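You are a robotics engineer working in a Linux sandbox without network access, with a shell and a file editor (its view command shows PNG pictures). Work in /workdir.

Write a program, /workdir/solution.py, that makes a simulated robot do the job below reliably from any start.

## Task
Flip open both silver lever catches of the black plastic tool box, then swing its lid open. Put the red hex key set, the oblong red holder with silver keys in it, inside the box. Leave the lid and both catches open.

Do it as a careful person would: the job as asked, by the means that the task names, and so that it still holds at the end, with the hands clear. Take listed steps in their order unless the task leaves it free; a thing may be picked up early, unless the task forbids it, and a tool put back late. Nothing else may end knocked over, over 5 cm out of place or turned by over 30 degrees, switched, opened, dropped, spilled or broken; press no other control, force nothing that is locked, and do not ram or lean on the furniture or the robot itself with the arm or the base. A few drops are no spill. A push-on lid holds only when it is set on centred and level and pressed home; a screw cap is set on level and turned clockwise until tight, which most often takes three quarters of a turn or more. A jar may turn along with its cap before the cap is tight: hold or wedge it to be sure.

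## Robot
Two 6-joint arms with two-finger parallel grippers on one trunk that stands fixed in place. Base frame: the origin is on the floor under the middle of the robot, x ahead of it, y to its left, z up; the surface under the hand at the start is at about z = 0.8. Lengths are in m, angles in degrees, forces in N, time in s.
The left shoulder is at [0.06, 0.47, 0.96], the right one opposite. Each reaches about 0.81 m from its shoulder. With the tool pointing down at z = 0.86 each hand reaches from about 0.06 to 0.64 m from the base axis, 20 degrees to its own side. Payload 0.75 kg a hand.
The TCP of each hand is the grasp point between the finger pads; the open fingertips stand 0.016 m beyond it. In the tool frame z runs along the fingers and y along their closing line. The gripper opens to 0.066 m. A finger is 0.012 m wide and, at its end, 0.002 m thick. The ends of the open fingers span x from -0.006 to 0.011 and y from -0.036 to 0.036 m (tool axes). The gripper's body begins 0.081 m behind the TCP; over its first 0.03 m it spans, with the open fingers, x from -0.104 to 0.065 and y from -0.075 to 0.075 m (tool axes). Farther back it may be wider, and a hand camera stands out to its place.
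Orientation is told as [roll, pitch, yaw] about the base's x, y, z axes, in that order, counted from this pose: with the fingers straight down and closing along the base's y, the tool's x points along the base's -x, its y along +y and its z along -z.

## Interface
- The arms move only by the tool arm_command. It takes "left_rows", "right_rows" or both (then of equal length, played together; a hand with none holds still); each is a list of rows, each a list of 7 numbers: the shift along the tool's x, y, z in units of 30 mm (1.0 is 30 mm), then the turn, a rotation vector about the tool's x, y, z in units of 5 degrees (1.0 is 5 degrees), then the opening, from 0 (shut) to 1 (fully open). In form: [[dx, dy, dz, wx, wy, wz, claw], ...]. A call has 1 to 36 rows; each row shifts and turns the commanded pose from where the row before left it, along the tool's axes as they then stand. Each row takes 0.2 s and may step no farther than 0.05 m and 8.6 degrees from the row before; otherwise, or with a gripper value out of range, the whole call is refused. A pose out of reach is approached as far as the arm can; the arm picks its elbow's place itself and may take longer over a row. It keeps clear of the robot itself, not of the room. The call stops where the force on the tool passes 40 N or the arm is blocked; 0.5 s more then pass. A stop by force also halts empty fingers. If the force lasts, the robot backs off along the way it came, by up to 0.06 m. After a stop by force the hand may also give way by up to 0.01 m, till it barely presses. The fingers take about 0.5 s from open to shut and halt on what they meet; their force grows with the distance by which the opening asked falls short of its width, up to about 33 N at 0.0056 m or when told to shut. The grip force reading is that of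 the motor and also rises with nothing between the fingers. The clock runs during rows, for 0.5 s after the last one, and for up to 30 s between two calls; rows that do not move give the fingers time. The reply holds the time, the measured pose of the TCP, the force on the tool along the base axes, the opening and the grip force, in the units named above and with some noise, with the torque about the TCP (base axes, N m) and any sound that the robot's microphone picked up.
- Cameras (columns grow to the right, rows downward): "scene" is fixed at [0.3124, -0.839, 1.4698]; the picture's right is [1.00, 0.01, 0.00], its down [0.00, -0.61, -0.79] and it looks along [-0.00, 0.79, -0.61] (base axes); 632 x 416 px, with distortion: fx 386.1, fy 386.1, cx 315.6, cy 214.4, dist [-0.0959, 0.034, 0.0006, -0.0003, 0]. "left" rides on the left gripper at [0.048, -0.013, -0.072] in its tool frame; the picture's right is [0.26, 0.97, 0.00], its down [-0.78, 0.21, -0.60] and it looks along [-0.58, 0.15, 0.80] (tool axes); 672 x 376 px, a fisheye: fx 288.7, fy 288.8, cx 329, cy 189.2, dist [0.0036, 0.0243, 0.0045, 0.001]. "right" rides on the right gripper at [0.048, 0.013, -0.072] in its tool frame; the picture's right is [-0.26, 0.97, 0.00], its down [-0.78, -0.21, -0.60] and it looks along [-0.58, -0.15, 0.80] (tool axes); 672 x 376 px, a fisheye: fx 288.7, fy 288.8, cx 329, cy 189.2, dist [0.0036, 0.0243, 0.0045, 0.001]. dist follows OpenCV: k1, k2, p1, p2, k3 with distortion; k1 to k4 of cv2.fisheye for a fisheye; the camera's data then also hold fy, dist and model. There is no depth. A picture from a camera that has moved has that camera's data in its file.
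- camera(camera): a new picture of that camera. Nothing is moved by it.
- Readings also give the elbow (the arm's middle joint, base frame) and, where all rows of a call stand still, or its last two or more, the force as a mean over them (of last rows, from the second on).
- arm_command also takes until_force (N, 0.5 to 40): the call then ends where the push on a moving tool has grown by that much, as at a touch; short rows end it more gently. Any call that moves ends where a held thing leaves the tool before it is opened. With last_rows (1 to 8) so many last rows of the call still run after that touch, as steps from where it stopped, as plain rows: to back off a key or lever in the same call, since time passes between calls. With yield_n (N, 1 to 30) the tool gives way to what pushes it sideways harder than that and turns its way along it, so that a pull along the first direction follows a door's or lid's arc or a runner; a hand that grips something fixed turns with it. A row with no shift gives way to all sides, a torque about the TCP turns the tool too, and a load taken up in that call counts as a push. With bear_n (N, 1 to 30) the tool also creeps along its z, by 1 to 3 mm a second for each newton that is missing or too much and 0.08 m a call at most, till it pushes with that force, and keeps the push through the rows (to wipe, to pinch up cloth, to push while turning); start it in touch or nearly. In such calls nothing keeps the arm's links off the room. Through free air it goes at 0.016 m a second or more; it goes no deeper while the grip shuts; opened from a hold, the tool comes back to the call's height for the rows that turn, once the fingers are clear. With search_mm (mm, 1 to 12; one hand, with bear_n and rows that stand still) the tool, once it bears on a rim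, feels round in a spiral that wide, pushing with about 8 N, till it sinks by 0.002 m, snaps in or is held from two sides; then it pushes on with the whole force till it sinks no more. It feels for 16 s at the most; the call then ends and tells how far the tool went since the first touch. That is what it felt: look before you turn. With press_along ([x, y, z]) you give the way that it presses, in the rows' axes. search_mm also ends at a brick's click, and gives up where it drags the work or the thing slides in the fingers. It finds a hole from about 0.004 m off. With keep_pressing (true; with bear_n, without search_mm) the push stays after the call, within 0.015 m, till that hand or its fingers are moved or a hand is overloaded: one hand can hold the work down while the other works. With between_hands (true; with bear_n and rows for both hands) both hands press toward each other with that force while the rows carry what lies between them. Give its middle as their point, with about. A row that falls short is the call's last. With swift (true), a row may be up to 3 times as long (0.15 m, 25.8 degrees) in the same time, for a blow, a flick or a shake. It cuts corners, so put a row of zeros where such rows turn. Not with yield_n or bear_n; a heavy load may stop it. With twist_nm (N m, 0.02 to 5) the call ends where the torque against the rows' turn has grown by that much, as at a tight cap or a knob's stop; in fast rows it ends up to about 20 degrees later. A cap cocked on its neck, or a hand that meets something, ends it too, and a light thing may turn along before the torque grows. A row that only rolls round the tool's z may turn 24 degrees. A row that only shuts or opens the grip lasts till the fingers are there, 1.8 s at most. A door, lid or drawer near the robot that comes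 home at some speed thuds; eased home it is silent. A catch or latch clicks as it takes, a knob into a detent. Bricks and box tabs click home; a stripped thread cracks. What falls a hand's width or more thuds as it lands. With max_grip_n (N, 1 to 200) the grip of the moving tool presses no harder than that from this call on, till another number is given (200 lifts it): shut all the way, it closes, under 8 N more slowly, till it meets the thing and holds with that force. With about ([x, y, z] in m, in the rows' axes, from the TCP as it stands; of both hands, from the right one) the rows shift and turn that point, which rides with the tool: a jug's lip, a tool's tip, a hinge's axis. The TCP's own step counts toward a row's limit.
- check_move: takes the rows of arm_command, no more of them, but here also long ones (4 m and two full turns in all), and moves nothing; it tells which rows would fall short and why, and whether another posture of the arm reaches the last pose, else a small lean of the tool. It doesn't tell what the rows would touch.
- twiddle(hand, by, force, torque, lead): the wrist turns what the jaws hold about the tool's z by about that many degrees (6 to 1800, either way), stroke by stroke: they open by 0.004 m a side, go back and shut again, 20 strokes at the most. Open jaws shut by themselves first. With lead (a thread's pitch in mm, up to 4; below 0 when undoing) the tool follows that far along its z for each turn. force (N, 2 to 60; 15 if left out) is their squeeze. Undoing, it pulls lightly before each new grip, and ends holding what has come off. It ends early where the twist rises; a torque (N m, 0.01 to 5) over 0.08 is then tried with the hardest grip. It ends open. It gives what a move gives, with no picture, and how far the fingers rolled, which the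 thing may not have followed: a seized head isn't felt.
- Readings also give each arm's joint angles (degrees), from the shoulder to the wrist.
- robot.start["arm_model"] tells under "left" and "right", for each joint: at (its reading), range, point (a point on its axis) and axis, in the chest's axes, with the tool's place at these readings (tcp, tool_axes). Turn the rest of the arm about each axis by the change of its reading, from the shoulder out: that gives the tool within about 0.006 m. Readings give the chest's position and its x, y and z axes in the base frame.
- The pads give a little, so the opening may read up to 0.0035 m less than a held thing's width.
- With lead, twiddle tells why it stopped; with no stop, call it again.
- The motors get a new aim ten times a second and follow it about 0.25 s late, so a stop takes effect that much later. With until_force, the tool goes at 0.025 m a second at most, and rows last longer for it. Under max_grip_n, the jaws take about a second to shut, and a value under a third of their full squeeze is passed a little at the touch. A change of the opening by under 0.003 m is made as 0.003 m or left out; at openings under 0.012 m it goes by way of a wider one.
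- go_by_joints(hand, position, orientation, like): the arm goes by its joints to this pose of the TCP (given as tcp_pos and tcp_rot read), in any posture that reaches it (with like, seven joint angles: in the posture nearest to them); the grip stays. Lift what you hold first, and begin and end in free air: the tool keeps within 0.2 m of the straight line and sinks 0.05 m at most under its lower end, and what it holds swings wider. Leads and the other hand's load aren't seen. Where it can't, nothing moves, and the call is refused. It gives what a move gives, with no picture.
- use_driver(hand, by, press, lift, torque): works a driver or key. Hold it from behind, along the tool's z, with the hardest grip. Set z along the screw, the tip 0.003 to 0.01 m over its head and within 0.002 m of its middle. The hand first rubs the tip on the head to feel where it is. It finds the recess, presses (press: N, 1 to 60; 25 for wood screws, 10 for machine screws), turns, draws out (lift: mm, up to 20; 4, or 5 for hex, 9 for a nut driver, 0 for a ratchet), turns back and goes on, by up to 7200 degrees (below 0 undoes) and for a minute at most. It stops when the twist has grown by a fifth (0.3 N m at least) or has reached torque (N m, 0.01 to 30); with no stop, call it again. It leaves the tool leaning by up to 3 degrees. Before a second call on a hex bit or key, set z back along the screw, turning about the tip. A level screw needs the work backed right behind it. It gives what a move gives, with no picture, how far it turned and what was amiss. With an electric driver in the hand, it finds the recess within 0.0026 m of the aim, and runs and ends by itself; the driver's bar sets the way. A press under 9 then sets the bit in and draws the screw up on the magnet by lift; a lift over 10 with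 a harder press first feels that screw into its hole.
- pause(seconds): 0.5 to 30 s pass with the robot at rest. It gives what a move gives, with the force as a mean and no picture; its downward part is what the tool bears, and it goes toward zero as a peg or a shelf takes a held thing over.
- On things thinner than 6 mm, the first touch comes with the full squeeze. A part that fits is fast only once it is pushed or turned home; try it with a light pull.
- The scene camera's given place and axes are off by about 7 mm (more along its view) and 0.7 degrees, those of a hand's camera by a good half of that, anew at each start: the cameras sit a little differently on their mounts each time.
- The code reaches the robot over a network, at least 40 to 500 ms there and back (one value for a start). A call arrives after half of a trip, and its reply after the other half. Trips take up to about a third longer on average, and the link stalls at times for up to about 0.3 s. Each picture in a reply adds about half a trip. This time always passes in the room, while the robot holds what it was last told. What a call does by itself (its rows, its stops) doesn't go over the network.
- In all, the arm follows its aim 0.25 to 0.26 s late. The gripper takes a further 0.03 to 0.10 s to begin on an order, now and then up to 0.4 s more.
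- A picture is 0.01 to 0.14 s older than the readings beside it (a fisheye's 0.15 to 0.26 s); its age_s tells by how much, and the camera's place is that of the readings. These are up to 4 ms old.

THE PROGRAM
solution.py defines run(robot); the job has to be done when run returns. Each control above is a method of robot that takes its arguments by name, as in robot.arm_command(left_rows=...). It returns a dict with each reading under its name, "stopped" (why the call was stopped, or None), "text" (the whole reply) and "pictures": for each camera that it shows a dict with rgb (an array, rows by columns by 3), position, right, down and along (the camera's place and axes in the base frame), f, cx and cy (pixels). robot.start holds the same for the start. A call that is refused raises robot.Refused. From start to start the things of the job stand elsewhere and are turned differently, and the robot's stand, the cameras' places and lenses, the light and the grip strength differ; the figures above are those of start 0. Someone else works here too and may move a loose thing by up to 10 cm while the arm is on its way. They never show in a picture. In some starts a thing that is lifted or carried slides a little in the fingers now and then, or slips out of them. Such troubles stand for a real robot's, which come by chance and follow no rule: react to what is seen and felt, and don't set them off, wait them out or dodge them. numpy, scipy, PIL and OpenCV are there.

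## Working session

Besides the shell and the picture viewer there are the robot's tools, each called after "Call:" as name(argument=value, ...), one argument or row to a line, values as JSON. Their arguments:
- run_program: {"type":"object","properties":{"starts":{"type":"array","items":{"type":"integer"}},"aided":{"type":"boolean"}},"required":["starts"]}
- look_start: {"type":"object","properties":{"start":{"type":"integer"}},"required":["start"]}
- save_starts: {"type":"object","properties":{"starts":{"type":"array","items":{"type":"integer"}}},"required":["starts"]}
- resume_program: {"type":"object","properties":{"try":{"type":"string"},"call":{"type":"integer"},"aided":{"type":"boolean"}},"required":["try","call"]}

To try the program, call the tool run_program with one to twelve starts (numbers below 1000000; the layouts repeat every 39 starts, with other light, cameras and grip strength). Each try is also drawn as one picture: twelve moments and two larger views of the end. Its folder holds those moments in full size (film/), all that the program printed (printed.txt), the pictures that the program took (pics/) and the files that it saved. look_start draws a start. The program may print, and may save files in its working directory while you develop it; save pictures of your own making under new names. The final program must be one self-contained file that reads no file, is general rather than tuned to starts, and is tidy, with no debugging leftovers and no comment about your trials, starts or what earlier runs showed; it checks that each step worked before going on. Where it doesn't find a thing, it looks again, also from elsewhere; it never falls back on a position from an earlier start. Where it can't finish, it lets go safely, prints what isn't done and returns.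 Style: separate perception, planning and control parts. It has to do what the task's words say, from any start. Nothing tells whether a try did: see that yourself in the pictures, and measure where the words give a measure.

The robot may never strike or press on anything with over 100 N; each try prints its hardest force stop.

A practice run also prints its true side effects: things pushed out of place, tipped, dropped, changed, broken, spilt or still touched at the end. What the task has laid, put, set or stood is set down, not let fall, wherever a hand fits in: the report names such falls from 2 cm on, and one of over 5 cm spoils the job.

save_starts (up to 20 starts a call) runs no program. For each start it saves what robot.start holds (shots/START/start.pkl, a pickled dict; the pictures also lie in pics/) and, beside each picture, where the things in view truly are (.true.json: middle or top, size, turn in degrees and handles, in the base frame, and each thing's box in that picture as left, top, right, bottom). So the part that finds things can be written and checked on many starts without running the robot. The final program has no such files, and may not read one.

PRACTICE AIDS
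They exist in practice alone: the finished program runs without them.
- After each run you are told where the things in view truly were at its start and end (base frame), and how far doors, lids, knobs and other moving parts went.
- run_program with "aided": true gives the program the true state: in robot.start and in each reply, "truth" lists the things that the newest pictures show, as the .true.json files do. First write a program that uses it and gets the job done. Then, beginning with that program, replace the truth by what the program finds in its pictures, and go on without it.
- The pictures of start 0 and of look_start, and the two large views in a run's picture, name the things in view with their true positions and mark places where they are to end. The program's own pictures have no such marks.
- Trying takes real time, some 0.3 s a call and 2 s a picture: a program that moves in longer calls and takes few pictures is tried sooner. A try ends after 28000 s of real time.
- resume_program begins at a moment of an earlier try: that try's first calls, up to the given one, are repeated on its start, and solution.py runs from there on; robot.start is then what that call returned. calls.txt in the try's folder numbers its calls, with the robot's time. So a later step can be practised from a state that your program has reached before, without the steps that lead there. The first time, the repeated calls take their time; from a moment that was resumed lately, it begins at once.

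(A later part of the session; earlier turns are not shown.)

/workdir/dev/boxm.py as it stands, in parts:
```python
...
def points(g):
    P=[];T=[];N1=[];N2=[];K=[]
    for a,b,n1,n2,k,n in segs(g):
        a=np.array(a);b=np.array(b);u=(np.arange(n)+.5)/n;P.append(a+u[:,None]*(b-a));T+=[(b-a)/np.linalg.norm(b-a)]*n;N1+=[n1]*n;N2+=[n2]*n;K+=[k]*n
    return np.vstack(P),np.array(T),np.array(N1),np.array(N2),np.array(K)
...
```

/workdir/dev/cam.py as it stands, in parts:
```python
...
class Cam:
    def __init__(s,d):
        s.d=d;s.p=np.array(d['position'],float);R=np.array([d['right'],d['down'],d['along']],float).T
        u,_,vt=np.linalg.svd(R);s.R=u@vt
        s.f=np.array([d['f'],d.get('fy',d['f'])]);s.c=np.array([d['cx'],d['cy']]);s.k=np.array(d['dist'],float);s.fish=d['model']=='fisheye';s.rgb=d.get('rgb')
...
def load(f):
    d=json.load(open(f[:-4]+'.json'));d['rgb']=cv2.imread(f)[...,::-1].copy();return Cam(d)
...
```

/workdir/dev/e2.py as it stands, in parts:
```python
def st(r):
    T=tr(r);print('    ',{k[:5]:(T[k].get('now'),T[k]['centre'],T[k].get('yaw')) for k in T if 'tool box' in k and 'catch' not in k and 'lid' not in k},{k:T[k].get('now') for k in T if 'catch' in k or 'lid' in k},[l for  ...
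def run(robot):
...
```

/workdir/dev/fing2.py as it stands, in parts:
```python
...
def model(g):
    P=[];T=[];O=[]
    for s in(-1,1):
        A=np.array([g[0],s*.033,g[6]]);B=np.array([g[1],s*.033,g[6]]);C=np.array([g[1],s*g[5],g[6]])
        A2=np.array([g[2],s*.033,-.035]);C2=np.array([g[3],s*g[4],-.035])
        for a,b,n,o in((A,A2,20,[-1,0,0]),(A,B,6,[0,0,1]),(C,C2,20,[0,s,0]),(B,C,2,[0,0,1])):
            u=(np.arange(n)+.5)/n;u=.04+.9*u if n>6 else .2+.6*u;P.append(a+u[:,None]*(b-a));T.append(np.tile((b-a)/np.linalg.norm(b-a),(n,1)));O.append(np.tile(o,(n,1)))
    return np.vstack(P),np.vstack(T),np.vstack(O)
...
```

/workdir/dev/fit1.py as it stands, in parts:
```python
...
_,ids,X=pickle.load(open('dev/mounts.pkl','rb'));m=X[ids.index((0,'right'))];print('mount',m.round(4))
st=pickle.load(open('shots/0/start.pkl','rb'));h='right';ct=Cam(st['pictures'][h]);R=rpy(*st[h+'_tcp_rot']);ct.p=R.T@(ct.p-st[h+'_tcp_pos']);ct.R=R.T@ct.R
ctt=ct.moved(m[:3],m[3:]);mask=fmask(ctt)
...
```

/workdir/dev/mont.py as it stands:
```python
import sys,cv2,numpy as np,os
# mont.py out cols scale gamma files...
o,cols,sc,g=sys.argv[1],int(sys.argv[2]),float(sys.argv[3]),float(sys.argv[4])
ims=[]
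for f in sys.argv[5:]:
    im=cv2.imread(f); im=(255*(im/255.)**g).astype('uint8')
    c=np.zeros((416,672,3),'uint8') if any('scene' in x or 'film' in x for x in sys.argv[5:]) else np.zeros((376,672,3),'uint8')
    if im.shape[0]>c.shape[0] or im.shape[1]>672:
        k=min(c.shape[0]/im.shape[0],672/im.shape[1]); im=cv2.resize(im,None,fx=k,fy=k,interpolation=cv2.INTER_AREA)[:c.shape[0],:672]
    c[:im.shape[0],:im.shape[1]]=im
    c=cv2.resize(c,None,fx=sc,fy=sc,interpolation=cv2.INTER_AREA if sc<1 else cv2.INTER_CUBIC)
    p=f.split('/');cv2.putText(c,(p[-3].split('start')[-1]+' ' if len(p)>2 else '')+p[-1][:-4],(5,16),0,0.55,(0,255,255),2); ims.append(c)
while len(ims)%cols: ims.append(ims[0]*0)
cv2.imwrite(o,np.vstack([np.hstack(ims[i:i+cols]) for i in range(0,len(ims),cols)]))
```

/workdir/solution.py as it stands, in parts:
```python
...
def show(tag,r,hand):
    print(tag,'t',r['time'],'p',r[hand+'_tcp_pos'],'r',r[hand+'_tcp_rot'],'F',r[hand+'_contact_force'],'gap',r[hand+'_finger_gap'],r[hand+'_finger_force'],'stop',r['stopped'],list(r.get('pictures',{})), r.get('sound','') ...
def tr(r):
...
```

View /workdir/view/a.png

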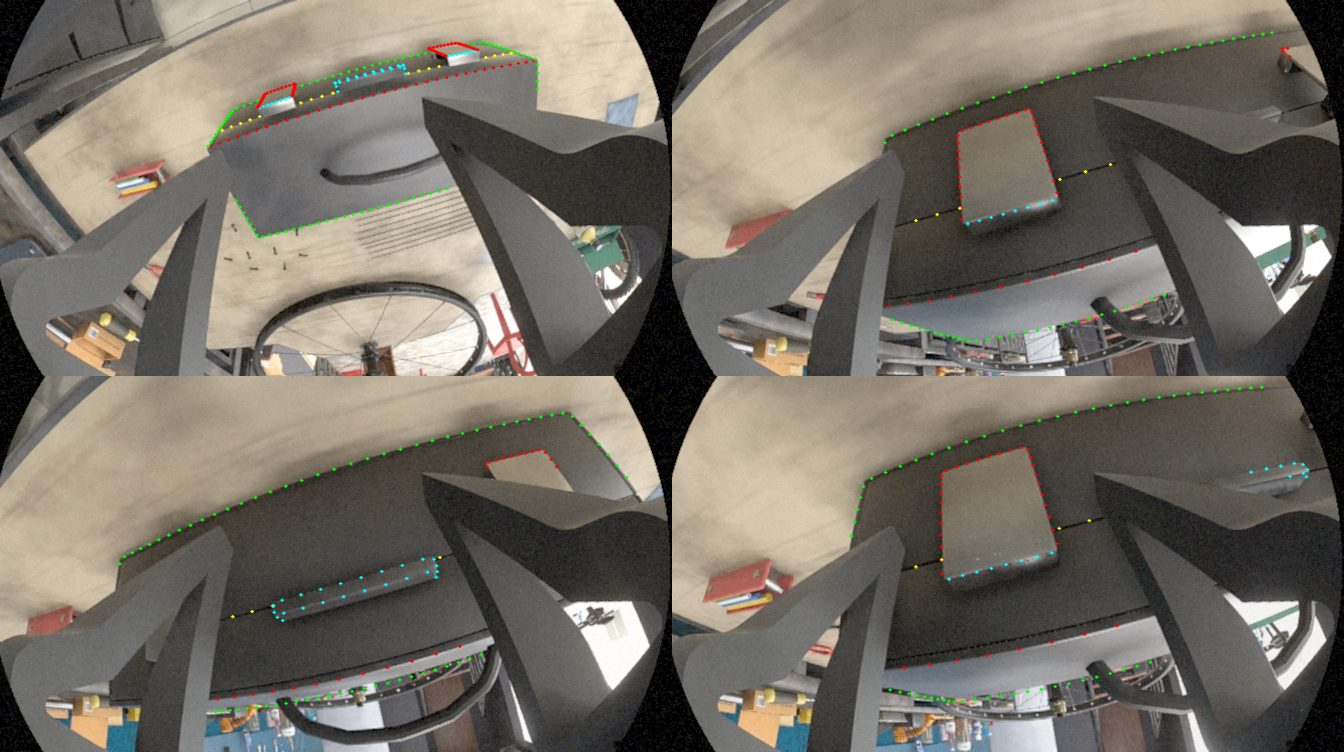

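```bash
mkdir -p /workdir/src; cd /workdir; cat > src/a_head.py <<'E'
"""Open the tool box (both catches, then the lid) and lay the hex key set inside it.

The arms' readings are good to some millimetres but are off by several degrees, so all work
is guided by wire models fitted to the pictures: the fingers tell how a hand's camera sits on
its mount, and the box tells where the hand truly is.
"""
import functools
import itertools
from dataclasses import dataclass, replace

import cv2
import numpy as np
from scipy.spatial.transform import Rotation

X, Y, Z = np.eye(3)
BENCH_Z = 0.80

# The gripper, in tool axes.
FULL_GAP = 0.066
FINGERTIP = np.array([0.003, 0.0, 0.016])

# The box, in its own frame: the origin is under its middle, x points from the catches to the hinge.
HALF_DEPTH, HALF_LENGTH, RIM_Z, TOP_Z, WALL = 0.0625, 0.17, 0.0705, 0.110, 0.003
HINGE = np.array([0.064, 0.0, 0.070])
LID_OPEN = 105.0
LIP_X, LIP_HALF_WIDTH, LIP_Z = -0.074, 0.035, (0.074, 0.080)
CATCH_Y = {"right": -0.095, "left": 0.095}
CATCH_X, CATCH_HALF_WIDTH, CATCH_Z = -0.0763, 0.018, (0.0375, 0.0885)
CATCH_PIVOT = np.array([-0.067, 0.0, 0.041])
CATCH_OPEN = 80.0

# The hex key set: length, width, height.
KEYS_SIZE = np.array([0.105, 0.036, 0.028])


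class Unfinished(Exception):
    """A step of the job could not be done."""


# ======================================================================================
# Geometry
# ======================================================================================

def turn(axis, degrees):
    return Rotation.from_rotvec(np.radians(degrees) * np.asarray(axis, float)).as_matrix()


def from_rotvec(vector):
    return Rotation.from_rotvec(vector).as_matrix()


def to_rotvec(matrix):
    return Rotation.from_matrix(matrix).as_rotvec()


def tool_axes(roll=0.0, pitch=0.0, yaw=0.0):
    """The tool's axes (as columns) for an orientation as the robot tells it."""
    return turn(Z, yaw) @ turn(Y, pitch) @ turn(X, roll) @ np.diag([-1.0, 1.0, -1.0])


def unit(vectors):
    return vectors / (np.linalg.norm(vectors, axis=-1, keepdims=True) + 1e-12)


def wrap(degrees, period=360.0):
    return (degrees + period / 2) % period - period / 2


def grid(*ranges):
    return np.array(list(itertools.product(*ranges)), float)


@dataclass(frozen=True)
class Pose:
    """A rigid placement: position p and axes R (as columns)."""
    p: np.ndarray
    R: np.ndarray

    @staticmethod
    def upright(x, y, z, yaw):
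        return Pose(np.array([x, y, z], float), turn(Z, yaw))

    @staticmethod
    def about(point, rotation):
        return Pose(point - rotation @ point, rotation)

    @property
    def yaw(self):
        return float(np.degrees(np.arctan2(self.R[1, 0], self.R[0, 0])))

    def __matmul__(self, other):
        return Pose(self.p + self.R @ other.p, self.R @ other.R)

    def __call__(self, points):
        return np.asarray(points) @ self.R.T + self.p

    def inverse(self):
        return Pose(-self.R.T @ self.p, self.R.T)

    def shifted(self, shift):
        return Pose(self.p + shift, self.R)

    def nudged(self, change, centre):
        """Turned by the rotation vector change[:3] about centre, then shifted by change[3:]."""
        return (Pose.about(centre, from_rotvec(change[:3])) @ self).shifted(change[3:])


IDENTITY = Pose(np.zeros(3), np.eye(3))

E
cat > src/b_cam.py <<'E'

# ======================================================================================
# Perception: cameras and edge matching
# ======================================================================================

class Lens:
    """Maps between points in a camera's frame and its pixels."""

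    def __init__(self, picture):
        self.focal = np.array([picture["f"], picture.get("fy", picture["f"])], float)
        self.centre = np.array([picture["cx"], picture["cy"]], float)
        self.dist = np.array(picture.get("dist", np.zeros(5)), float)
        self.fisheye = picture.get("model") == "fisheye"

    def project(self, points):
        """Pixels of the points; those outside the field of view land far off the picture."""
        k = self.dist
        side = np.hypot(points[..., 0], points[..., 1]) + 1e-12
        angle = np.arctan2(side, points[..., 2])
        if self.fisheye:
            a2 = angle ** 2
            scale = angle * (1 + a2 * (k[0] + a2 * (k[1] + a2 * (k[2] + a2 * k[3])))) / side
            flat = points[..., :2] * scale[..., None]
        else:
            depth = np.maximum(points[..., 2], 1e-6)
            x, y = points[..., 0] / depth, points[..., 1] / depth
            r2 = x * x + y * y
            scale = 1 + r2 * (k[0] + r2 * (k[1] + r2 * k[4]))
            flat = np.stack([x * scale + 2 * k[2] * x * y + k[3] * (r2 + 2 * x * x),
                             y * scale + k[2] * (r2 + 2 * y * y) + 2 * k[3] * x * y], -1)
        inside = angle < (1.7 if self.fisheye else 1.0)
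        return np.where(inside[..., None], flat * self.focal + self.centre, -1e4)

    def field(self, shape):
        """True where the picture is lit by the lens."""
        rows, columns = np.indices(shape)
        radius = np.hypot((columns - self.centre[0]) / self.focal[0], (rows - self.centre[1]) / self.focal[1])
        return radius < (1.12 if self.fisheye else np.inf)


@dataclass(frozen=True)
class View:
    """A picture with the camera's pose; clear is 1 where neither fingers nor the lens's rim hide the room."""
    rgb: np.ndarray
    shade: np.ndarray
    clear: np.ndarray
    lens: Lens
    pose: Pose

    @staticmethod
    def of(picture):
        rgb = np.asarray(picture["rgb"], np.uint8)[..., :3]
        lens = Lens(picture)
        u, _, vt = np.linalg.svd(np.array([picture["right"], picture["down"], picture["along"]], float).T)
        shade = np.log(cv2.GaussianBlur(rgb.astype(np.float32).mean(2), (0, 0), 0.9) + 20)
        return View(rgb, shade, lens.field(shade.shape).astype(np.float32), lens,
                    Pose(np.array(picture["position"], float), u @ vt))

    def pixels(self, points):
        return self.lens.project((points - self.pose.p) @ self.pose.R)

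    def sees(self, pixels):
        return sample(self.clear, pixels) > 0.99

    def seen_from(self, frame):
        """The same view with the camera's pose told in another frame."""
        return replace(self, pose=frame.inverse() @ self.pose)


def sample(image, pixels):
    """Interpolated values of the image at the pixels; zero off the picture."""
    flat = pixels.reshape(-1, 2).astype(np.float32)
    padded = np.zeros((len(flat) // 1024 + 1, 1024, 2), np.float32)
    padded.reshape(-1, 2)[:len(flat)] = flat
    values = cv2.remap(image, padded, None, cv2.INTER_LINEAR)
    return values.reshape(-1, *image.shape[2:])[:len(flat)].reshape(pixels.shape[:-1] + image.shape[2:])


# What the picture does across an edge, going outward from the face that is seen.
BRIGHTENS, DARKENS, CHANGES, DARK_LINE = 1, -1, 0, 2


@dataclass(frozen=True)
class Outline:
    """Points on the edges that a camera should see, with their direction, outward side and look."""
    points: np.ndarray
    tangents: np.ndarray
    outward: np.ndarray
    looks: np.ndarray

    def where(self, keep):
        return Outline(self.points[keep], self.tangents[keep], self.outward[keep], self.looks[keep])

    def visible_in(self, view):
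        return self.where(view.sees(view.pixels(self.points)))

    def project(self, view):
        """The points' pixels and the outward normals of the edges there."""
        pixels = view.pixels(self.points)
        along = view.pixels(self.points + 1e-4 * self.tangents) - pixels
        normals = unit(along[:, ::-1] * [1, -1])
        side = ((view.pixels(self.points + 1e-4 * self.outward) - pixels) * normals).sum(1)
        return pixels, normals * np.where(side < 0, -1, 1)[:, None]


def match_edges(view, outline, spread):
    """For each point: how far along its normal a fitting edge lies (pixels), and how well it fits (0 to 1)."""
    pixels, normals = outline.project(view)
    steps = np.arange(-2.5 * spread - 3, 2.5 * spread + 3.01, 0.5)
    across = pixels[:, None] + steps[None, :, None] * normals[:, None]
    along = (normals[:, ::-1] * [1, -1])[:, None]
    profile = sum(sample(view.shade, across + k * along) for k in (-2, 0, 2)) / 3
    rise = profile[:, 5:-3] - profile[:, 3:-5]
    dip = np.minimum(profile[:, :-8], profile[:, 8:]) - profile[:, 4:-4]
    looks = outline.looks[:, None]
    strength = np.select([looks == CHANGES, looks == DARK_LINE], [abs(rise), dip], rise * looks).clip(0)
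    before, here, after = strength[:, :-2], strength[:, 1:-1], strength[:, 2:]
    peak = (here >= before) & (here > after) & view.sees(across[:, 5:-5])
    offset = steps[5:-5] + peak * 0.25 * (before - after) / np.minimum(before - 2 * here + after, -1e-6)
    weight = peak * here ** 2 / (here ** 2 + 0.08 ** 2) * np.exp(-0.5 * (offset / spread) ** 2)
    best = weight.argmax(1)[:, None]
    return np.take_along_axis(offset, best, 1)[:, 0], np.take_along_axis(weight, best, 1)[:, 0]


def rough_changes(view, outline, changes, centre, count):
    """Of the candidate changes of the camera's pose, the few distinct ones that best line up the outline."""
    outline = outline.where(abs(outline.looks) == 1)
    normals = outline.project(view)[1] * outline.looks[:, None]
    slope = np.dstack(np.gradient(cv2.GaussianBlur(view.shade, (0, 0), 2.5))[::-1]) * view.clear[..., None]
    rotations = Rotation.from_rotvec(changes[:, :3]).as_matrix()
    pixels = view.pixels((outline.points - centre - changes[:, None, 3:]) @ rotations + centre)
    scores = np.tanh((sample(slope, pixels) * normals).sum(-1) / 0.04).sum(1)
    chosen = []
    for index in np.argsort(-scores)[:300]:
        if all(np.median(np.linalg.norm(pixels[index] - pixels[other], axis=1)) > 7 for other in chosen):
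            chosen.append(index)
    return changes[chosen[:count]]


@dataclass(frozen=True)
class Fit:
    """A camera's pose in a model's frame, with the share and the number of edge points that agree."""
    pose: Pose
    quality: float
    support: float


def fit_camera(view, outline_from, change, centre, doubt, spreads=(6, 5, 4, 3, 2, 2, 1.5, 1.5)):
    """Move the camera till a model's edges lie on the picture's.

    outline_from gives the model's outline for a camera position; change is the first guess of the
    move (see Pose.nudged) and doubt the standard error of the view's pose in the same six terms.
    """
    def moved(by):
        return replace(view, pose=view.pose.nudged(by, centre))

    stiffness = 1 / np.asarray(doubt) ** 2
    for spread in spreads:
        current = moved(change)
        outline = outline_from(current.pose.p).visible_in(current)
        if len(outline.points) < 12:
            return Fit(view.pose, 0.0, 0.0)
        offset, weight = match_edges(current, outline, spread)
        pixels, normals = outline.project(current)
        jacobian = np.stack([((moved(change + 1e-5 * axis).pixels(outline.points) - pixels) * normals).sum(1) / 1e-5
                             for axis in np.eye(6)], 1)
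        weighted = jacobian.T * weight / spread ** 2
        change = change + np.linalg.solve(weighted @ jacobian + np.diag(stiffness),
                                          weighted @ offset - stiffness * change)
    return Fit(moved(change).pose, float(weight.mean()), float(weight.sum()))


def pose_doubt(degrees, metres):
    return np.r_[[np.radians(degrees)] * 3, [metres] * 3]


def spaced(start, end, count):
    start, end = np.asarray(start, float), np.asarray(end, float)
    return start + ((np.arange(count) + 0.5) / count)[:, None] * (end - start)


# ======================================================================================
# Perception: the fingers
# ======================================================================================

def finger_outline():
    """The edges near the tips of the open fingers, in the tool's frame."""
    edges = []
    for side in (-1, 1):
        inner = side * FULL_GAP / 2
        back, front = [-0.002, inner, 0.016], [0.0077, inner, 0.016]
        edges += [(back, [-0.0096, inner, -0.025], -X, 18),
                  (back, front, Z, 8),
                  ([0.0077, inner + side * 0.001, 0.016], [0.018, inner + side * 0.012, -0.025], side * Y, 18)]
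    return Outline(np.vstack([spaced(a, b, n) for a, b, _, n in edges]),
                   np.vstack([[unit(np.subtract(b, a))] * n for a, b, _, n in edges]),
                   np.vstack([[out] * n for _, _, out, n in edges]),
                   np.full(sum(edge[3] for edge in edges), BRIGHTENS))


def fit_mount(views, nominal):
    """The camera's pose on the tool, from pictures in which the open fingers stand before a light ground."""
    view = replace(views[0], shade=np.max([v.shade for v in views], axis=0), pose=nominal)
    outline = finger_outline()
    span = np.arange(-0.012, 0.0121, 0.0015)
    changes = grid([0], [0], [0], span, span, 1.3 * span)
    fits = [fit_camera(view, lambda eye: outline, change, nominal.p, pose_doubt(0.3, 0.004), (4, 3, 2, 2, 1.5, 1.5))
            for change in rough_changes(view, outline, changes, nominal.p, 3)]
    return max(fits, key=lambda fit: fit.support)


def clear_of_fingers(view, mount, gap):
    """The view's clear part without the fingers, which stand gap apart."""
    sections = [(0.016, -0.002, 0.0077, 0.001), (-0.010, -0.007, 0.0143, 0.008), (-0.038, -0.013, 0.022, 0.017),
                (-0.050, -0.016, 0.030, 0.020), (-0.064, -0.020, 0.031, 0.024), (-0.082, -0.022, 0.026, 0.030)]
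    covered = np.zeros(view.shade.shape, np.uint8)
    for side in (-1, 1):
        for pair in zip(sections, sections[1:]):
            corners = np.array([[x, side * (gap / 2 + y), z] for z, x0, x1, thick in pair
                                for x in (x0, x1) for y in (0, thick)])
            pixels = view.lens.project(mount.inverse()(corners))
            pixels = pixels[pixels[:, 0] > -1e3]
            if len(pixels) > 2:
                cv2.fillConvexPoly(covered, cv2.convexHull(np.int32(pixels)), 1)
    return view.clear * (1 - cv2.dilate(covered, np.ones((11, 11), np.uint8)))

E
cat > src/c_box.py <<'E'

# ======================================================================================
# Perception: the box
# ======================================================================================

def lid_pose(degrees):
    return Pose.about(HINGE, turn(Y, degrees))


def catch_pose(degrees):
    return Pose.about(CATCH_PIVOT, turn(-Y, degrees))


class BoxModel:
    """The box's edges, with its lid and catches at the given angles."""

    def __init__(self, lid=0.0, right=0.0, left=0.0):
        self.solids, self.rows = [], []
        shut = lid < 1
        self._add_body(shut)
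        self._add_lid(lid_pose(lid), shut)
        for name, angle in (("right", right), ("left", left)):
            self._add_catch(name, catch_pose(angle), angle < 1)
        (self.points, self.tangents, self.faces, self.others,
         self.rim_looks, self.crease_looks, self.parts) = (np.concatenate(column) for column in zip(*self.rows))

    def _edge(self, part, pose, start, end, face, other, count, rim_look, crease_look):
        """An edge between two faces; it looks one way with one of them in sight, another way with both."""
        directions = [pose.R @ vector for vector in (unit(np.subtract(end, start)), face, other)]
        self.rows.append([pose(spaced(start, end, count))]
                         + [np.array([value] * count) for value in (*directions, rim_look, crease_look, part)])

    def _ring(self, part, pose, z, face, rim_look, crease_look):
        d, l = HALF_DEPTH, HALF_LENGTH
        for s in (-1, 1):
            self._edge(part, pose, [s * d, -l, z], [s * d, l, z], face, s * X, 40, rim_look, crease_look)
            self._edge(part, pose, [-d, s * l, z], [d, s * l, z], face, s * Y, 16, rim_look, crease_look)

    def _shell(self, part, pose, low, high):
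        self.solids.append((pose, [-HALF_DEPTH, -HALF_LENGTH, low], [HALF_DEPTH, HALF_LENGTH, high]))
        for s, t in grid((-1, 1), (-1, 1)):
            x, y = s * HALF_DEPTH, t * HALF_LENGTH
            self._edge(part, pose, [x, y, low], [x, y, high], s * X, t * Y, round((high - low) / 0.008),
                       BRIGHTENS, CHANGES)

    def _add_body(self, shut):
        self._shell("body", IDENTITY, 0.0, RIM_Z)
        self._ring("body", IDENTITY, 0.0, -Z, BRIGHTENS, CHANGES)
        if shut:
            self._edge("body", IDENTITY, [-HALF_DEPTH, -HALF_LENGTH, RIM_Z], [-HALF_DEPTH, HALF_LENGTH, RIM_Z],
                       -X, -X, 40, DARK_LINE, DARK_LINE)
        else:
            self._ring("body", IDENTITY, RIM_Z, Z, BRIGHTENS, CHANGES)

    def _add_lid(self, pose, shut):
        self._shell("lid", pose, RIM_Z, TOP_Z)
        self._ring("lid", pose, TOP_Z, Z, BRIGHTENS, DARKENS if shut else CHANGES)
        if not shut:
            self._ring("lid", pose, RIM_Z, -Z, BRIGHTENS, CHANGES)
        w = LIP_HALF_WIDTH
        self.solids.append((pose, [LIP_X, -w, LIP_Z[0]], [-HALF_DEPTH, w, LIP_Z[1]]))
        for z, face in zip(LIP_Z, (-Z, Z)):
            self._edge("lip", pose, [LIP_X, -w, z], [LIP_X, w, z], face, -X, 8, CHANGES, CHANGES)
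        for s in (-1, 1):
            self._edge("lip", pose, [LIP_X, s * w, LIP_Z[0]], [LIP_X, s * w, LIP_Z[1]], -X, s * Y, 2, CHANGES, CHANGES)

    def _add_catch(self, name, pose, shut):
        x, (low, high) = CATCH_X, CATCH_Z
        y0, y1 = CATCH_Y[name] - CATCH_HALF_WIDTH, CATCH_Y[name] + CATCH_HALF_WIDTH
        self.solids += [(pose, [x, y0, low], [x + 0.002, y1, high]), (pose, [x, y0, high - 0.003], [x + 0.012, y1, high])]
        look = DARKENS if shut else CHANGES
        self._edge(name, pose, [x, y0, low], [x, y1, low], -X, -Z, 8, look, look)
        self._edge(name, pose, [x, y0, high], [x, y1, high], -X, Z, 8, CHANGES, CHANGES)
        for y, side in ((y0, -Y), (y1, Y)):
            self._edge(name, pose, [x, y, low], [x, y, high], -X, side, 12, look, look)
            if not shut:
                self._edge(name, pose, [x + 0.002, y, low], [x + 0.002, y, high], X, X, 12, look, look)

    def outline(self, eye, parts=None):
        """The edges that can be seen from eye, of all parts or of the named ones."""
        sight = self.points - eye
        face_seen, other_seen = ((unit(sight) * normal).sum(1) < -0.03 for normal in (self.faces, self.others))
        keep = face_seen | other_seen
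        if parts is not None:
            keep &= np.isin(self.parts, parts)
        for pose, low, high in self.solids:
            origin, rays = pose.inverse()(eye), sight @ pose.R + 1e-12
            a, b = (np.add(low, 3e-4) - origin) / rays, (np.add(high, -3e-4) - origin) / rays
            enter, leave = np.minimum(a, b).max(1), np.maximum(a, b).min(1)
            keep &= (enter > leave) | (enter > 1) | (leave < 0)
        outward = np.where(face_seen[:, None], self.others, self.faces)
        looks = np.where(face_seen & other_seen, self.crease_looks, self.rim_looks)
        return Outline(self.points, self.tangents, outward, looks).where(keep)


box_model = functools.lru_cache(maxsize=256)(BoxModel)


def box_candidates(view, count=6):
    """Places on the bench, catches toward the robot, where a dark block of the box's size stands out."""
    cell = 0.005
    axis = np.arange(-0.6, 0.6, cell)
    cells = np.stack(np.meshgrid(axis, axis, [0.0], indexing="ij"), -1)[:, :, 0]
    halves = (round(HALF_DEPTH / cell), round(HALF_LENGTH / cell))
    blurred = cv2.GaussianBlur(view.shade, (0, 0), 1.2)
    found = []
    for yaw in range(-60, 61, 5):
        frame = Pose.upright(0.45, 0.0, BENCH_Z, yaw)
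        sides = []
        for z in (0.0, TOP_Z):
            pixels = view.pixels(frame(cells + z * Z))
            flat, seen = sample(blurred, pixels), view.sees(pixels)
            for across in (0, 1):
                ahead, behind = (np.roll(flat, k, across) for k in (-2, 2))
                step = np.tanh((ahead - behind) / 0.5) * np.roll(seen, -2, across) * np.roll(seen, 2, across)
                length = 2 * halves[1 - across] + 1
                step = cv2.blur(step.astype(np.float32), (1, length) if across else (length, 1))
                sides += [s * np.roll(step, -s * halves[across], across) for s in (-1, 1)]
        score = np.sqrt(np.maximum(sides[:4], sides[4:]).clip(0) + 0.05).sum(0)
        score *= abs(frame(cells)[..., 0] - 0.48) < 0.28
        for i, j in np.argwhere((score == cv2.dilate(score, np.ones((15, 15)))) & (score > 0.8 * score.max())):
            found.append((score[i, j], Pose(frame(cells[i, j]), frame.R)))
    chosen = []
    for _, pose in sorted(found, key=lambda item: -item[0]):
        if all(np.linalg.norm(pose.p - other.p) > 0.025 or abs(pose.yaw - other.yaw) > 12 for other in chosen):
            chosen.append(pose)
        if len(chosen) == count:
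            break
    return chosen


def fit_box(view, model, box, centre, degrees, metres):
    """The camera's pose in the frame of the box, which stands at about the pose box.

    The view's pose may be off by so many degrees, turned about the point centre, and so many metres.
    """
    view, centre = view.seen_from(box), box.inverse()(centre)
    span = np.radians(degrees) * np.linspace(-2, 2, 9)
    shifts = metres * np.vstack([np.zeros(3), np.eye(3), -np.eye(3)])
    changes = np.array([np.r_[rotation, shift] for rotation in grid(span, span, span) for shift in shifts])
    outline = model.outline(view.pose.p)
    outline = outline.where(np.arange(len(outline.points)) % 2 == 0)
    starts = [np.zeros(6), *rough_changes(view, outline, changes, centre, 4)]
    fits = [fit_camera(view, model.outline, start, centre, pose_doubt(degrees, metres)) for start in starts]
    return max(fits, key=lambda fit: fit.support * fit.quality)


def search_box(view, model, degrees):
    """Find the box anywhere in a view whose axes may be off by so many degrees: its pose and the fit."""
    results = []
    for box in box_candidates(view):
        fit = fit_box(view, model, box, view.pose.p, degrees, 0.012)
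        results.append((view.pose @ fit.pose.inverse(), fit))
    return max(results, key=lambda result: result[1].support * result[1].quality)

E
cat > dev/lib.py <<'E'
import glob,json,pickle,cv2,numpy as np,time
exec(''.join(open(f).read() for f in sorted(glob.glob('/workdir/src/[a-e]_*.py'))),globals())
def start(s): return pickle.load(open(f'/workdir/shots/{s}/start.pkl','rb'))
def truth(s):
    t={}
    for c in ['left','right','scene']:
        for x in json.load(open(f'/workdir/shots/{s}/pics/000_{c}.true.json'))['things']: t[x['name']]=x
    return t
def loadpic(f):
    d=json.load(open(f[:-4]+'.json'));d['rgb']=cv2.imread(f)[...,::-1].copy();return d
def paint(view,outline=None,sc=1,g=.6,im=None):
    if im is None:
        im=(255*(view.rgb[...,::-1]/255.)**g).astype('uint8');im[view.clear<.5]//=2
        im=cv2.resize(im,None,fx=sc,fy=sc,interpolation=cv2.INTER_CUBIC)
    if outline is not None:
        o=outline.visible_in(view)
        for u,s in zip(view.pixels(o.points),o.looks): cv2.circle(im,np.int32(((u+.5)*sc-.5)*16),16,{1:(0,255,0),-1:(0,0,255),0:(255,255,0),2:(0,255,255)}[s],-1,cv2.LINE_AA,4)
    return im
def sheet(ims,cols,f,sc=1):
    h=max(i.shape[0] for i in ims);w=max(i.shape[1] for i in ims);out=np.zeros((h*((len(ims)+cols-1)//cols),w*cols,3),'uint8')
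    for k,i in enumerate(ims): out[k//cols*h:][:i.shape[0],k%cols*w:k%cols*w+i.shape[1]]=i
    cv2.imwrite(f,cv2.resize(out,None,fx=sc,fy=sc,interpolation=cv2.INTER_AREA))
def label(im,t): cv2.putText(im,t,(5,18),0,.6,(0,255,255),2);return im
E
cat > dev/t_scene.py <<'E'
from lib import *
ims=[]
for s in range(39):
    st=start(s);T=truth(s);v=View.of(st['pictures']['scene']);t0=time.time()
    box,fit=search_box(v,box_model(),0.7);e=box.p-np.r_[T['tool box']['centre'][:2],.8]
    print(s,(e*1000).round(),round(box.yaw,1),round(fit.quality,2),round(fit.support),round(time.time()-t0,1),end=' | ' if s%2==0 else '\n')
    if np.linalg.norm(e)>.035: ims.append(label(paint(replace(v,pose=fit.pose),box_model().outline(fit.pose.p)),str(s)))
if ims: sheet(ims,3,'/workdir/view/a.png',.8)
E
cd dev; python t_scene.py
```

```text
0 [ 3. 22. -5.] -0.0 0.59 183 1.4 | 1 [  2.   6. -26.] 0.2 0.53 170 1.4
2 [  4.  29. -13.] 0.0 0.63 142 1.2 | 3 [-9.  8. -4.] 0.5 0.68 226 1.5
4 [14. 15. 19.] 0.2 0.74 248 1.4 | 5 [-12.  -5. -13.] -0.3 0.7 143 1.4
6 [  1. -15. -18.] 0.1 0.63 169 1.2 | 7 [ -3. -13.   1.] 0.3 0.64 133 1.3
8 [ 10.  -2. -27.] 0.6 0.64 132 1.3 | 9 [  6.  16. -11.] 0.7 0.76 250 1.5
10 [-0. 24.  1.] 0.5 0.53 171 1.4 | 11 [ 14. -13. -15.] -0.1 0.51 160 1.5
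12 [ 13. -11. -14.] -0.3 0.71 237 1.5 | 13 [-4. 12. -2.] -0.0 0.64 129 1.4
14 [-2. 14. -8.] 0.3 0.57 178 1.7 | 15 [ 3. 18. -1.] 0.3 0.55 181 1.6
16 [-16.  16. -17.] 0.9 0.63 172 1.3 | 17 [  8.   1. -19.] -0.1 0.53 171 1.4
18 [ -0.  18. -19.] -0.0 0.64 132 1.2 | 19 [10.  3.  5.] 0.3 0.67 221 1.5
20 [  1. -10.  -6.] -0.1 0.6 193 1.6 | 21 [ -5.  14. -12.] 0.6 0.64 131 1.3
22 [ -6.  -4. -28.] 0.1 0.59 122 1.2 | 23 [ 12. -19.  -4.] 0.2 0.59 195 1.5
24 [-2. -2. -1.] 0.5 0.59 191 1.6 | 25 [ 6.  0. -8.] 0.2 0.76 253 1.7
26 [  6.  -3. -19.] 0.7 0.65 195 1.4 | 27 [ 4. 14.  4.] -0.4 0.67 203 1.4
28 [ 94. 443. -46.] -10.2 0.3 97 1.7 | 29 [-1.  1. -3.] -0.6 0.77 234 1.7
30 [8. 4. 9.] 0.3 0.7 233 1.5 | 31 [21. 12.  7.] -0.3 0.66 220 1.3
32 [ 13. -14.  -9.] -0.2 0.58 193 1.5 | 33 [ -3.  23. -14.] -0.2 0.65 133 1.3
34 [-7. 22. -5.] 0.7 0.54 174 1.4 | 35 [ 0. -2. -9.] 0.3 0.55 174 1.4
36 [ -9. -23.  22.] -1.4 0.4 134 1.7 | 37 [ 12.  21. -29.] -0.2 0.57 185 1.2
38 [  2.  21. -10.] -0.5 0.62 200 1.4 | 
```

```bash
cd /workdir; python dev/mont.py view/a.png 3 0.8 0.8 shots/{28,36,27,12,23,38}/pics/000_scene.png
```

```text
(no output)
```

View /workdir/view/a.png

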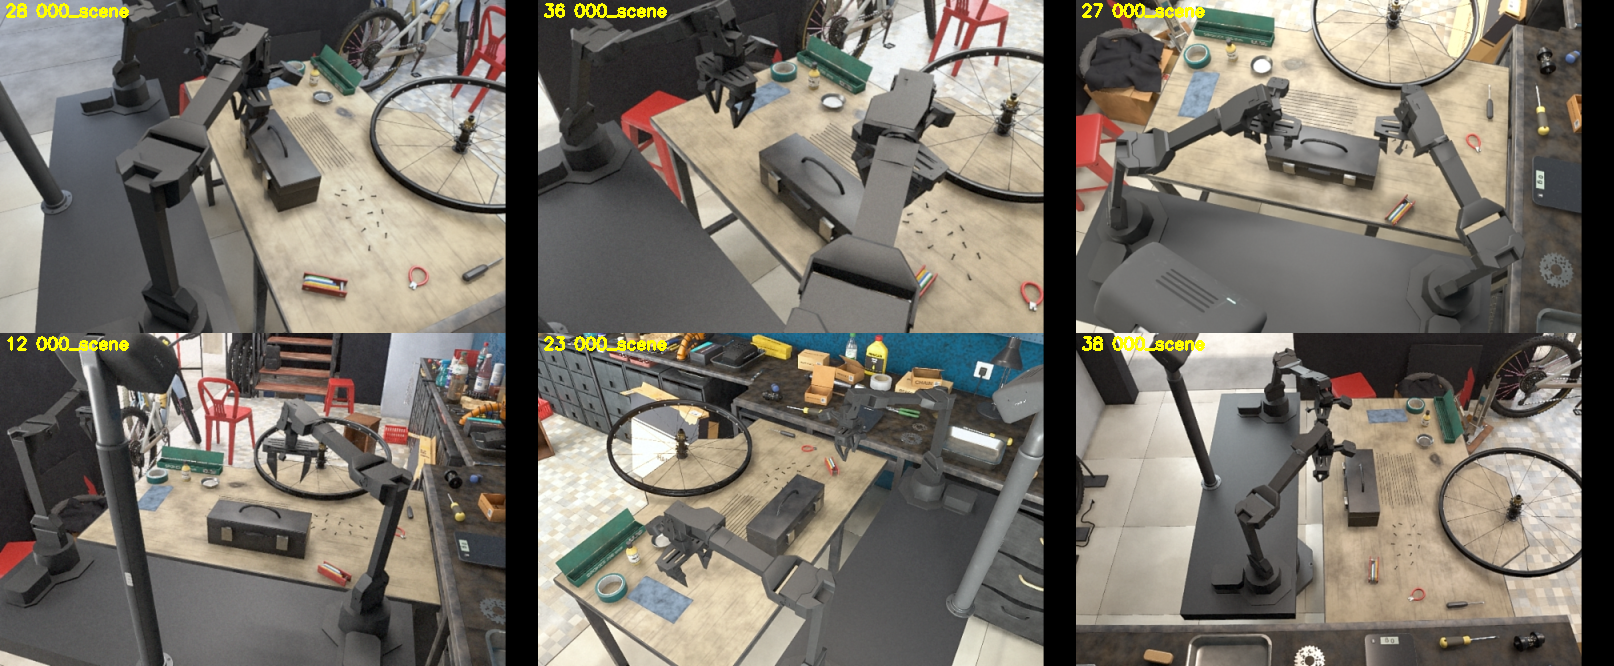

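```bash
cd /workdir; cat > src/f_ctl.py <<'E'

# ======================================================================================
# Control: hands
# ======================================================================================

class Rig:
    """The robot with its latest readings."""

    def __init__(self, robot):
        self.robot = robot
        self.readings = dict(robot.start)
        self.hands = {name: Hand(self, name) for name in ("right", "left")}

    def command(self, **arguments):
        reply = self.robot.arm_command(**arguments)
        self.readings.update(reply)
        return reply

    def view(self, camera):
        return View.of(self.robot.camera(camera=camera)["pictures"][camera])


class Hand:
    """One arm. Its poses are true ones: the readings with the last measured error taken out."""

    def __init__(self, rig, name):
        self.rig, self.name = rig, name
        self.side = 1 if name == "left" else -1
        self.aim = self.reading
        self.opening = min(1.0, self.gap / FULL_GAP)
        self.given_mount = self.reading.inverse() @ View.of(rig.robot.start["pictures"][name]).pose
        self.mount = self.given_mount
        self.error = IDENTITY

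    def _read(self, key):
        return self.rig.readings[f"{self.name}_{key}"]

    @property
    def reading(self):
        return Pose(np.array(self._read("tcp_pos"), float), tool_axes(*self._read("tcp_rot")))

    @property
    def gap(self):
        return float(self._read("finger_gap"))

    @property
    def force(self):
        return np.array(self._read("contact_force"), float)

    @property
    def pose(self):
        return self._to_true(self.reading)

    @property
    def lag(self):
        """How far the soft arm rests short of what it was told."""
        return self.aim.p - self.reading.p

    def _to_true(self, read):
        return Pose(read.p + self.error.p, self.error.R @ read.R)

    def _to_read(self, true):
        return Pose(true.p - self.error.p, self.error.R.T @ true.R)

    def view(self):
        """A new picture, with the camera's true pose as far as it is known."""
        view = self.rig.view(self.name)
        read = view.pose @ self.given_mount.inverse()
        self.seen_at = read
        return replace(view, pose=self._to_true(read) @ self.mount, clear=clear_of_fingers(view, self.mount, self.gap))

    def correct(self, camera):
        """Learn the readings' error from where the camera truly was at the last picture."""
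        true = camera @ self.mount.inverse()
        self.error = Pose(true.p - self.seen_at.p, true.R @ self.seen_at.R.T)

    def follow(self, poses, opening=None, step=0.03, rest=0, **options):
        """Go through the poses in rows of at most step; False if the robot stopped on the way."""
        if opening is not None:
            self.opening = float(opening)
        rows = []
        for goal in map(self._to_read, poses):
            shift, spin = goal.p - self.aim.p, to_rotvec(self.aim.R.T @ goal.R)
            count = max(1, int(np.ceil(max(np.linalg.norm(shift) / step, np.degrees(np.linalg.norm(spin)) / 7))))
            for k in range(count):
                axes = self.aim.R @ from_rotvec(spin * k / count)
                rows.append([*(axes.T @ shift / count / 0.03).tolist(), *(np.degrees(spin) / count / 5).tolist()])
            self.aim = goal
        rows = [row + [self.opening] for row in rows + [[0.0] * 6] * rest]
        for first in range(0, len(rows), 36):
            reply = self.rig.command(**{f"{self.name}_rows": rows[first:first + 36]}, **options)
            if reply["stopped"]:
                self.aim = self.reading
                return False
        return True

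    def settle(self, goal, tolerance=0.002, tries=4):
        """Creep up to the goal, aiming beyond it by what the arm lags."""
        for _ in range(tries):
            miss = goal.p - self.pose.p
            if np.linalg.norm(miss) < tolerance:
                return True
            if not self.follow([goal.shifted(np.clip(self.lag, -0.02, 0.02))], step=0.012, rest=1):
                return False
        return np.linalg.norm(goal.p - self.pose.p) < tolerance

    def set_fingers(self, opening, force=200):
        self.follow([], opening, rest=3, max_grip_n=force)

E
cat > dev/dbg.py <<'E'

import pickle as _pk
_LOG=[]
def _rpy(R): return Rotation.from_matrix(R@np.diag([-1.,1,-1])).as_euler('xyz',degrees=True).round(1)
def mm(v): return (np.asarray(v)*1000).round(1).tolist()
def tr(r):
    return {x['name']:x for x in r.get('truth',[])}
def state(r):
    T=tr(r);s=''
    for k,n in(('right tool box catch','R'),('left tool box catch','L'),('tool box lid','lid')):
        if k in T: s+=f" {n}={T[k]['now']}"
    for k,n in(('tool box','box'),('hex key set','hex')):
        if k in T: s+=f" {n}={T[k]['centre']},{T[k]['yaw']}"
    return s
_cmd=Rig.command
def _command(self,**a):
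    r=_cmd(self,**a)
    for h in('right','left'):
        if h+'_rows' in a:
            extra=[l for l in r['text'].split('\n') if not l.startswith(('left','right','chest','time','stopped'))]
            print(f"  [{r['time']} {h[0]} n={len(a[h+'_rows'])}] p={mm(r[h+'_tcp_pos'])} F={r[h+'_contact_force']} g={r[h+'_finger_gap']}/{r[h+'_finger_force']}",(r['stopped'] or '')[:110],*[e[:100] for e in extra],state(r))
    return r
Rig.command=_command
E
cat > dev/e3.py <<'E'
def at_tip(point,R): return Pose(np.asarray(point)-R@FINGERTIP,R)
def calib(hand):
    views=[View.of(hand.rig.robot.start['pictures'][hand.name])]
    hand.follow([Pose(np.array([0.33,hand.side*0.36,1.10]),tool_axes(0,0,0))],1)
    for y,pitch in((0.36,20),):
        hand.follow([Pose(np.array([0.36,hand.side*y,1.02]),tool_axes(0,pitch,0))],1,rest=2);views.append(hand.view())
    f=fit_mount(views,hand.given_mount);hand.mount=f.pose;print('mount',hand.name,mm(f.pose.p-hand.given_mount.p),f.quality)
def look(hand,box,model,deg=2,m=0.008,tag=''):
    v=hand.view();f=fit_box(v,model,box,hand.pose.p,deg,m);hand.correct(box@f.pose)
    print('look',tag,round(f.quality,2),round(f.support),'err',mm(hand.error.p),np.degrees(to_rotvec(hand.error.R)).round(1),'tip',mm(box.inverse()(hand.pose(FINGERTIP))),_rpy(hand.pose.R))
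def prep(robot):
    rig=Rig(robot)
    for h in rig.hands.values(): calib(h)
    b=tr(robot.start)['tool box']['centre'];box=Pose.upright(b[0],b[1],.8,0)
    return rig,box
def catch(rig,box,name,state,force=200,step=5):
    hand=rig.hands[name];model=box_model(**state);y=CATCH_Y[name]
    R=tool_axes(0,-25,0);goal=box@at_tip([-.070,y,.070],R)
    hand.follow([goal.shifted([-.04,0,.13]),goal.shifted(-.08*goal.R[:,2])],1,rest=2);look(hand,box,model,3,.01,'far')
    hand.follow([goal.shifted(-.03*goal.R[:,2]+hand.lag)],step=.02,rest=2);look(hand,box,model,1.5,.005,'near')
    hand.settle(goal,.0015);look(hand,box,model,1,.003,'at')
    hand.settle(goal,.0015)
    hand.set_fingers(0,force)
    start=hand.pose.shifted(hand.lag);tip=box.inverse()(hand.pose(FINGERTIP))+[-.005,0,.008]
    for a in range(step,100,step):
        if not hand.follow([start.shifted(box.R@(catch_pose(a)(tip)-tip))],step=.005): break
    hand.set_fingers(1)
    hand.follow([hand.pose.shifted([-.01,0,.07])],rest=2);state[name]=80;look(hand,box,box_model(**state),1.5,.008,'after')
    hand.follow([hand.pose.shifted([0,hand.side*.2,.1])])
def run(robot):
    rig,box=prep(robot);state={}
    for name in('right','left'): catch(rig,box,name,state)
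E
cat src/[a-f]_*.py dev/dbg.py dev/e3.py > solution.py
```

```text
(no output)
```

Call:
run_program(
  starts=[0],
  aided=true,
)

```text
start 0: the program ran to its end; ended at 74 s after 70 calls; force stops 0; side effects: none; picture: runs/005_start0/film.png
truly, at the start (base frame, m): left tool box catch middle [0.378, 0.045, 0.865], turned to 0.0 degrees (shut 0.0, open 80.0); right tool box catch middle [0.378, -0.145, 0.865], turned to 0.0 degrees (shut 0.0, open 80.0); tool box lid middle [0.448, -0.05, 0.9], turned to -0.0 degrees (shut 0.0, open 105.0); hex key set middle [0.427, -0.404, 0.814], turned 84.0 degrees; tool box middle [0.45, -0.05, 0.837], turned -90.0 degrees; shop rag middle [0.625, 0.452, 0.801], its own corners [[0.521, 0.494, 0.801], [0.522, 0.494, 0.803], [0.721, 0.503, 0.802], [0.72, 0.506, 0.801]], 52% lying open
truly, at the end (base frame, m): left tool box catch middle [0.347, 0.042, 0.865], turned to 0.0 degrees (shut 0.0, open 80.0); right tool box catch middle [0.352, -0.148, 0.865], turned to 0.0 degrees (shut 0.0, open 80.0); tool box lid middle [0.42, -0.051, 0.9], turned to -0.0 degrees (shut 0.0, open 105.0); hex key set middle [0.427, -0.404, 0.814], turned 84.0 degrees; spoke nipple middle [0.583, -0.261, 0.803], turned 31.0 degrees; spoke middle [0.548, 0.044, 0.802], turned 176.0 degrees; tool box middle [0.421, -0.051, 0.837], turned -88.0 degrees; spoke middle [0.562, 0.034, 0.802], turned 4.0 degrees; spoke middle [0.576, 0.035, 0.802], turned 177.0 degrees; spoke middle [0.604, 0.047, 0.802], turned 5.0 degrees; spoke middle [0.589, 0.018, 0.802], turned 4.0 degrees; spoke key middle [0.633, -0.532, 0.804], turned 30.0 degrees; kitchen scale tare button middle [0.445, -0.724, 0.879], slid to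 -0.0 (shut 0.0, open 0.002); spoke middle [0.617, 0.029, 0.802], turned 4.0 degrees; shop rag middle [0.625, 0.452, 0.801], its own corners [[0.521, 0.494, 0.801], [0.522, 0.494, 0.803], [0.721, 0.503, 0.802], [0.72, 0.506, 0.801]], 52% lying open; spoke middle [0.631, 0.036, 0.802], turned 177.0 degrees
truly, parts that move: left tool box catch turns from 0 (shut) to 80 (open) degrees: 0 at the start, 0 to 0.1 on the way, 0 at the end; right tool box catch turns from 0 (shut) to 80 (open) degrees: 0 at the start, 0 to 0.4 on the way, 0 at the end; tool box lid turns from 0 (shut) to 105 (open) degrees: -0 at the start, -0 to -0 on the way, -0 at the end; kitchen scale tare button slides from 0 (shut) to 2 (open) mm: -0 at the start, -0 to -0 on the way, -0 at the end
4],84.0
  [59.2 l n=1] p=[356.7, 48.5, 882.9] F=[11.3, -12.1, 12.5] g=0.0356/32.9   R=0.0 L=0.1 lid=-0.0 box=[0.43, -0.049, 0.838],-88.0 hex=[0.427, -0.404, 0.814],84.0
  [60.1 l n=1] p=[355.9, 48.5, 882.8] F=[11.2, -10.3, 15.4] g=0.0356/32.9   R=0.0 L=0.1 lid=-0.0 box=[0.429, -0.049, 0.838],-88.0 hex=[0.427, -0.404, 0.814],84.0
  [60.9 l n=1] p=[353.1, 48.3, 881.8] F=[10.1, -10.8, 16.4] g=0.0352/32.2   R=0.0 L=0.1 lid=-0.0 box=[0.427, -0.049, 0.841],-88.0 hex=[0.427, -0.404, 0.814],84.0
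  [61.8 l n=1] p=[351.2, 48.2, 881.5] F=[7.7, -8.8, 19.7] g=0.0352/31.6   R=0.0 L=0.1 lid=-0.0 box=[0.426, -0.049, 0.842],-88.0 hex=[0.427, -0.404, 0.814],84.0
  [62.6 l n=1] p=[349.8, 48.3, 880.6] F=[5.6, -4.6, 21.0] g=0.035/30.5   R=0.0 L=0.1 lid=-0.0 box=[0.425, -0.049, 0.844],-88.0 hex=[0.427, -0.404, 0.814],84.0
  [63.5 l n=1] p=[349.1, 48.1, 879.3] F=[4.5, -2.7, 23.9] g=0.0352/31.5   R=0.0 L=0.1 lid=-0.0 box=[0.425, -0.049, 0.844],-88.0 hex=[0.427, -0.404, 0.814],84.0
  [64.3 l n=1] p=[349.1, 48.1, 878.2] F=[4.0, 0.2, 24.5] g=0.0352/32.2   R=0.0 L=0.1 lid=-0.0 box=[0.425, -0.049, 0.844],-88.0 hex=[0.427, -0.404, 0.814],84.0
  [65.2 l n=1] p=[348.8, 48.3, 877.6] F=[2.7, 0.9, 26.1] g=0.0354/32.7   R=0.0 L=0.1 lid=-0.0 box=[0.425, -0.049, 0.844],-88.0 hex=[0.427, -0.404, 0.814],84.0
  [66.0 l n=1] p=[348.8, 48.0, 876.8] F=[1.4, 2.9, 28.4] g=0.0356/33.7   R=0.0 L=0.1 lid=-0.0 box=[0.425, -0.049, 0.845],-88.0 hex=[0.427, -0.404, 0.814],84.0
  [66.8 l n=1] p=[348.9, 46.9, 875.8] F=[0.1, 7.3, 29.0] g=0.0356/32.9   R=0.0 L=0.1 lid=-0.0 box=[0.425, -0.05, 0.844],-88.0 hex=[0.427, -0.404, 0.814],84.0
  [67.7 l n=1] p=[348.9, 47.0, 871.1] F=[1.2, 5.6, 27.9] g=0.0354/32.3   R=0.0 L=0.1 lid=-0.0 box=[0.425, -0.05, 0.844],-88.0 hex=[0.427, -0.404, 0.814],84.0
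  [68.5 l n=1] p=[349.2, 46.6, 865.3] F=[0.2, 5.1, 27.1] g=0.0354/32.3   R=0.0 L=0.1 lid=-0.0 box=[0.425, -0.051, 0.844],-88.0 hex=[0.427, -0.404, 0.814],84.0
  [70.0 l n=3] p=[339.1, 47.2, 840.1] F=[1.1, -2.6, 6.9] g=0.066/0.1   R=0.0 L=0.0 lid=-0.0 box=[0.421, -0.051, 0.837],-88.0 hex=[0.427, -0.404, 0.814],84.0
  [71.7 l n=5] p=[329.4, 52.6, 890.8] F=[0.4, 0.7, -7.9] g=0.066/0.1   R=0.0 L=0.0 lid=-0.0 box=[0.421, -0.051, 0.837],-88.0 hex=[0.427, -0.404, 0.814],84.0
look after 0.43 46 err [27.1, -0.1, 1.8] [-0.8  0.2 -2.3] tip [-89.2, 103.4, 76.9] [  3.7 -25.9  -2. ]
  [74.3 l n=8] p=[330.2, 250.1, 985.5] F=[7.6, -9.4, -0.8] g=0.066/0.0   R=0.0 L=0.0 lid=-0.0 box=[0.421, -0.051, 0.837],-88.0 hex=[0.427, -0.404, 0.814],84.0
```

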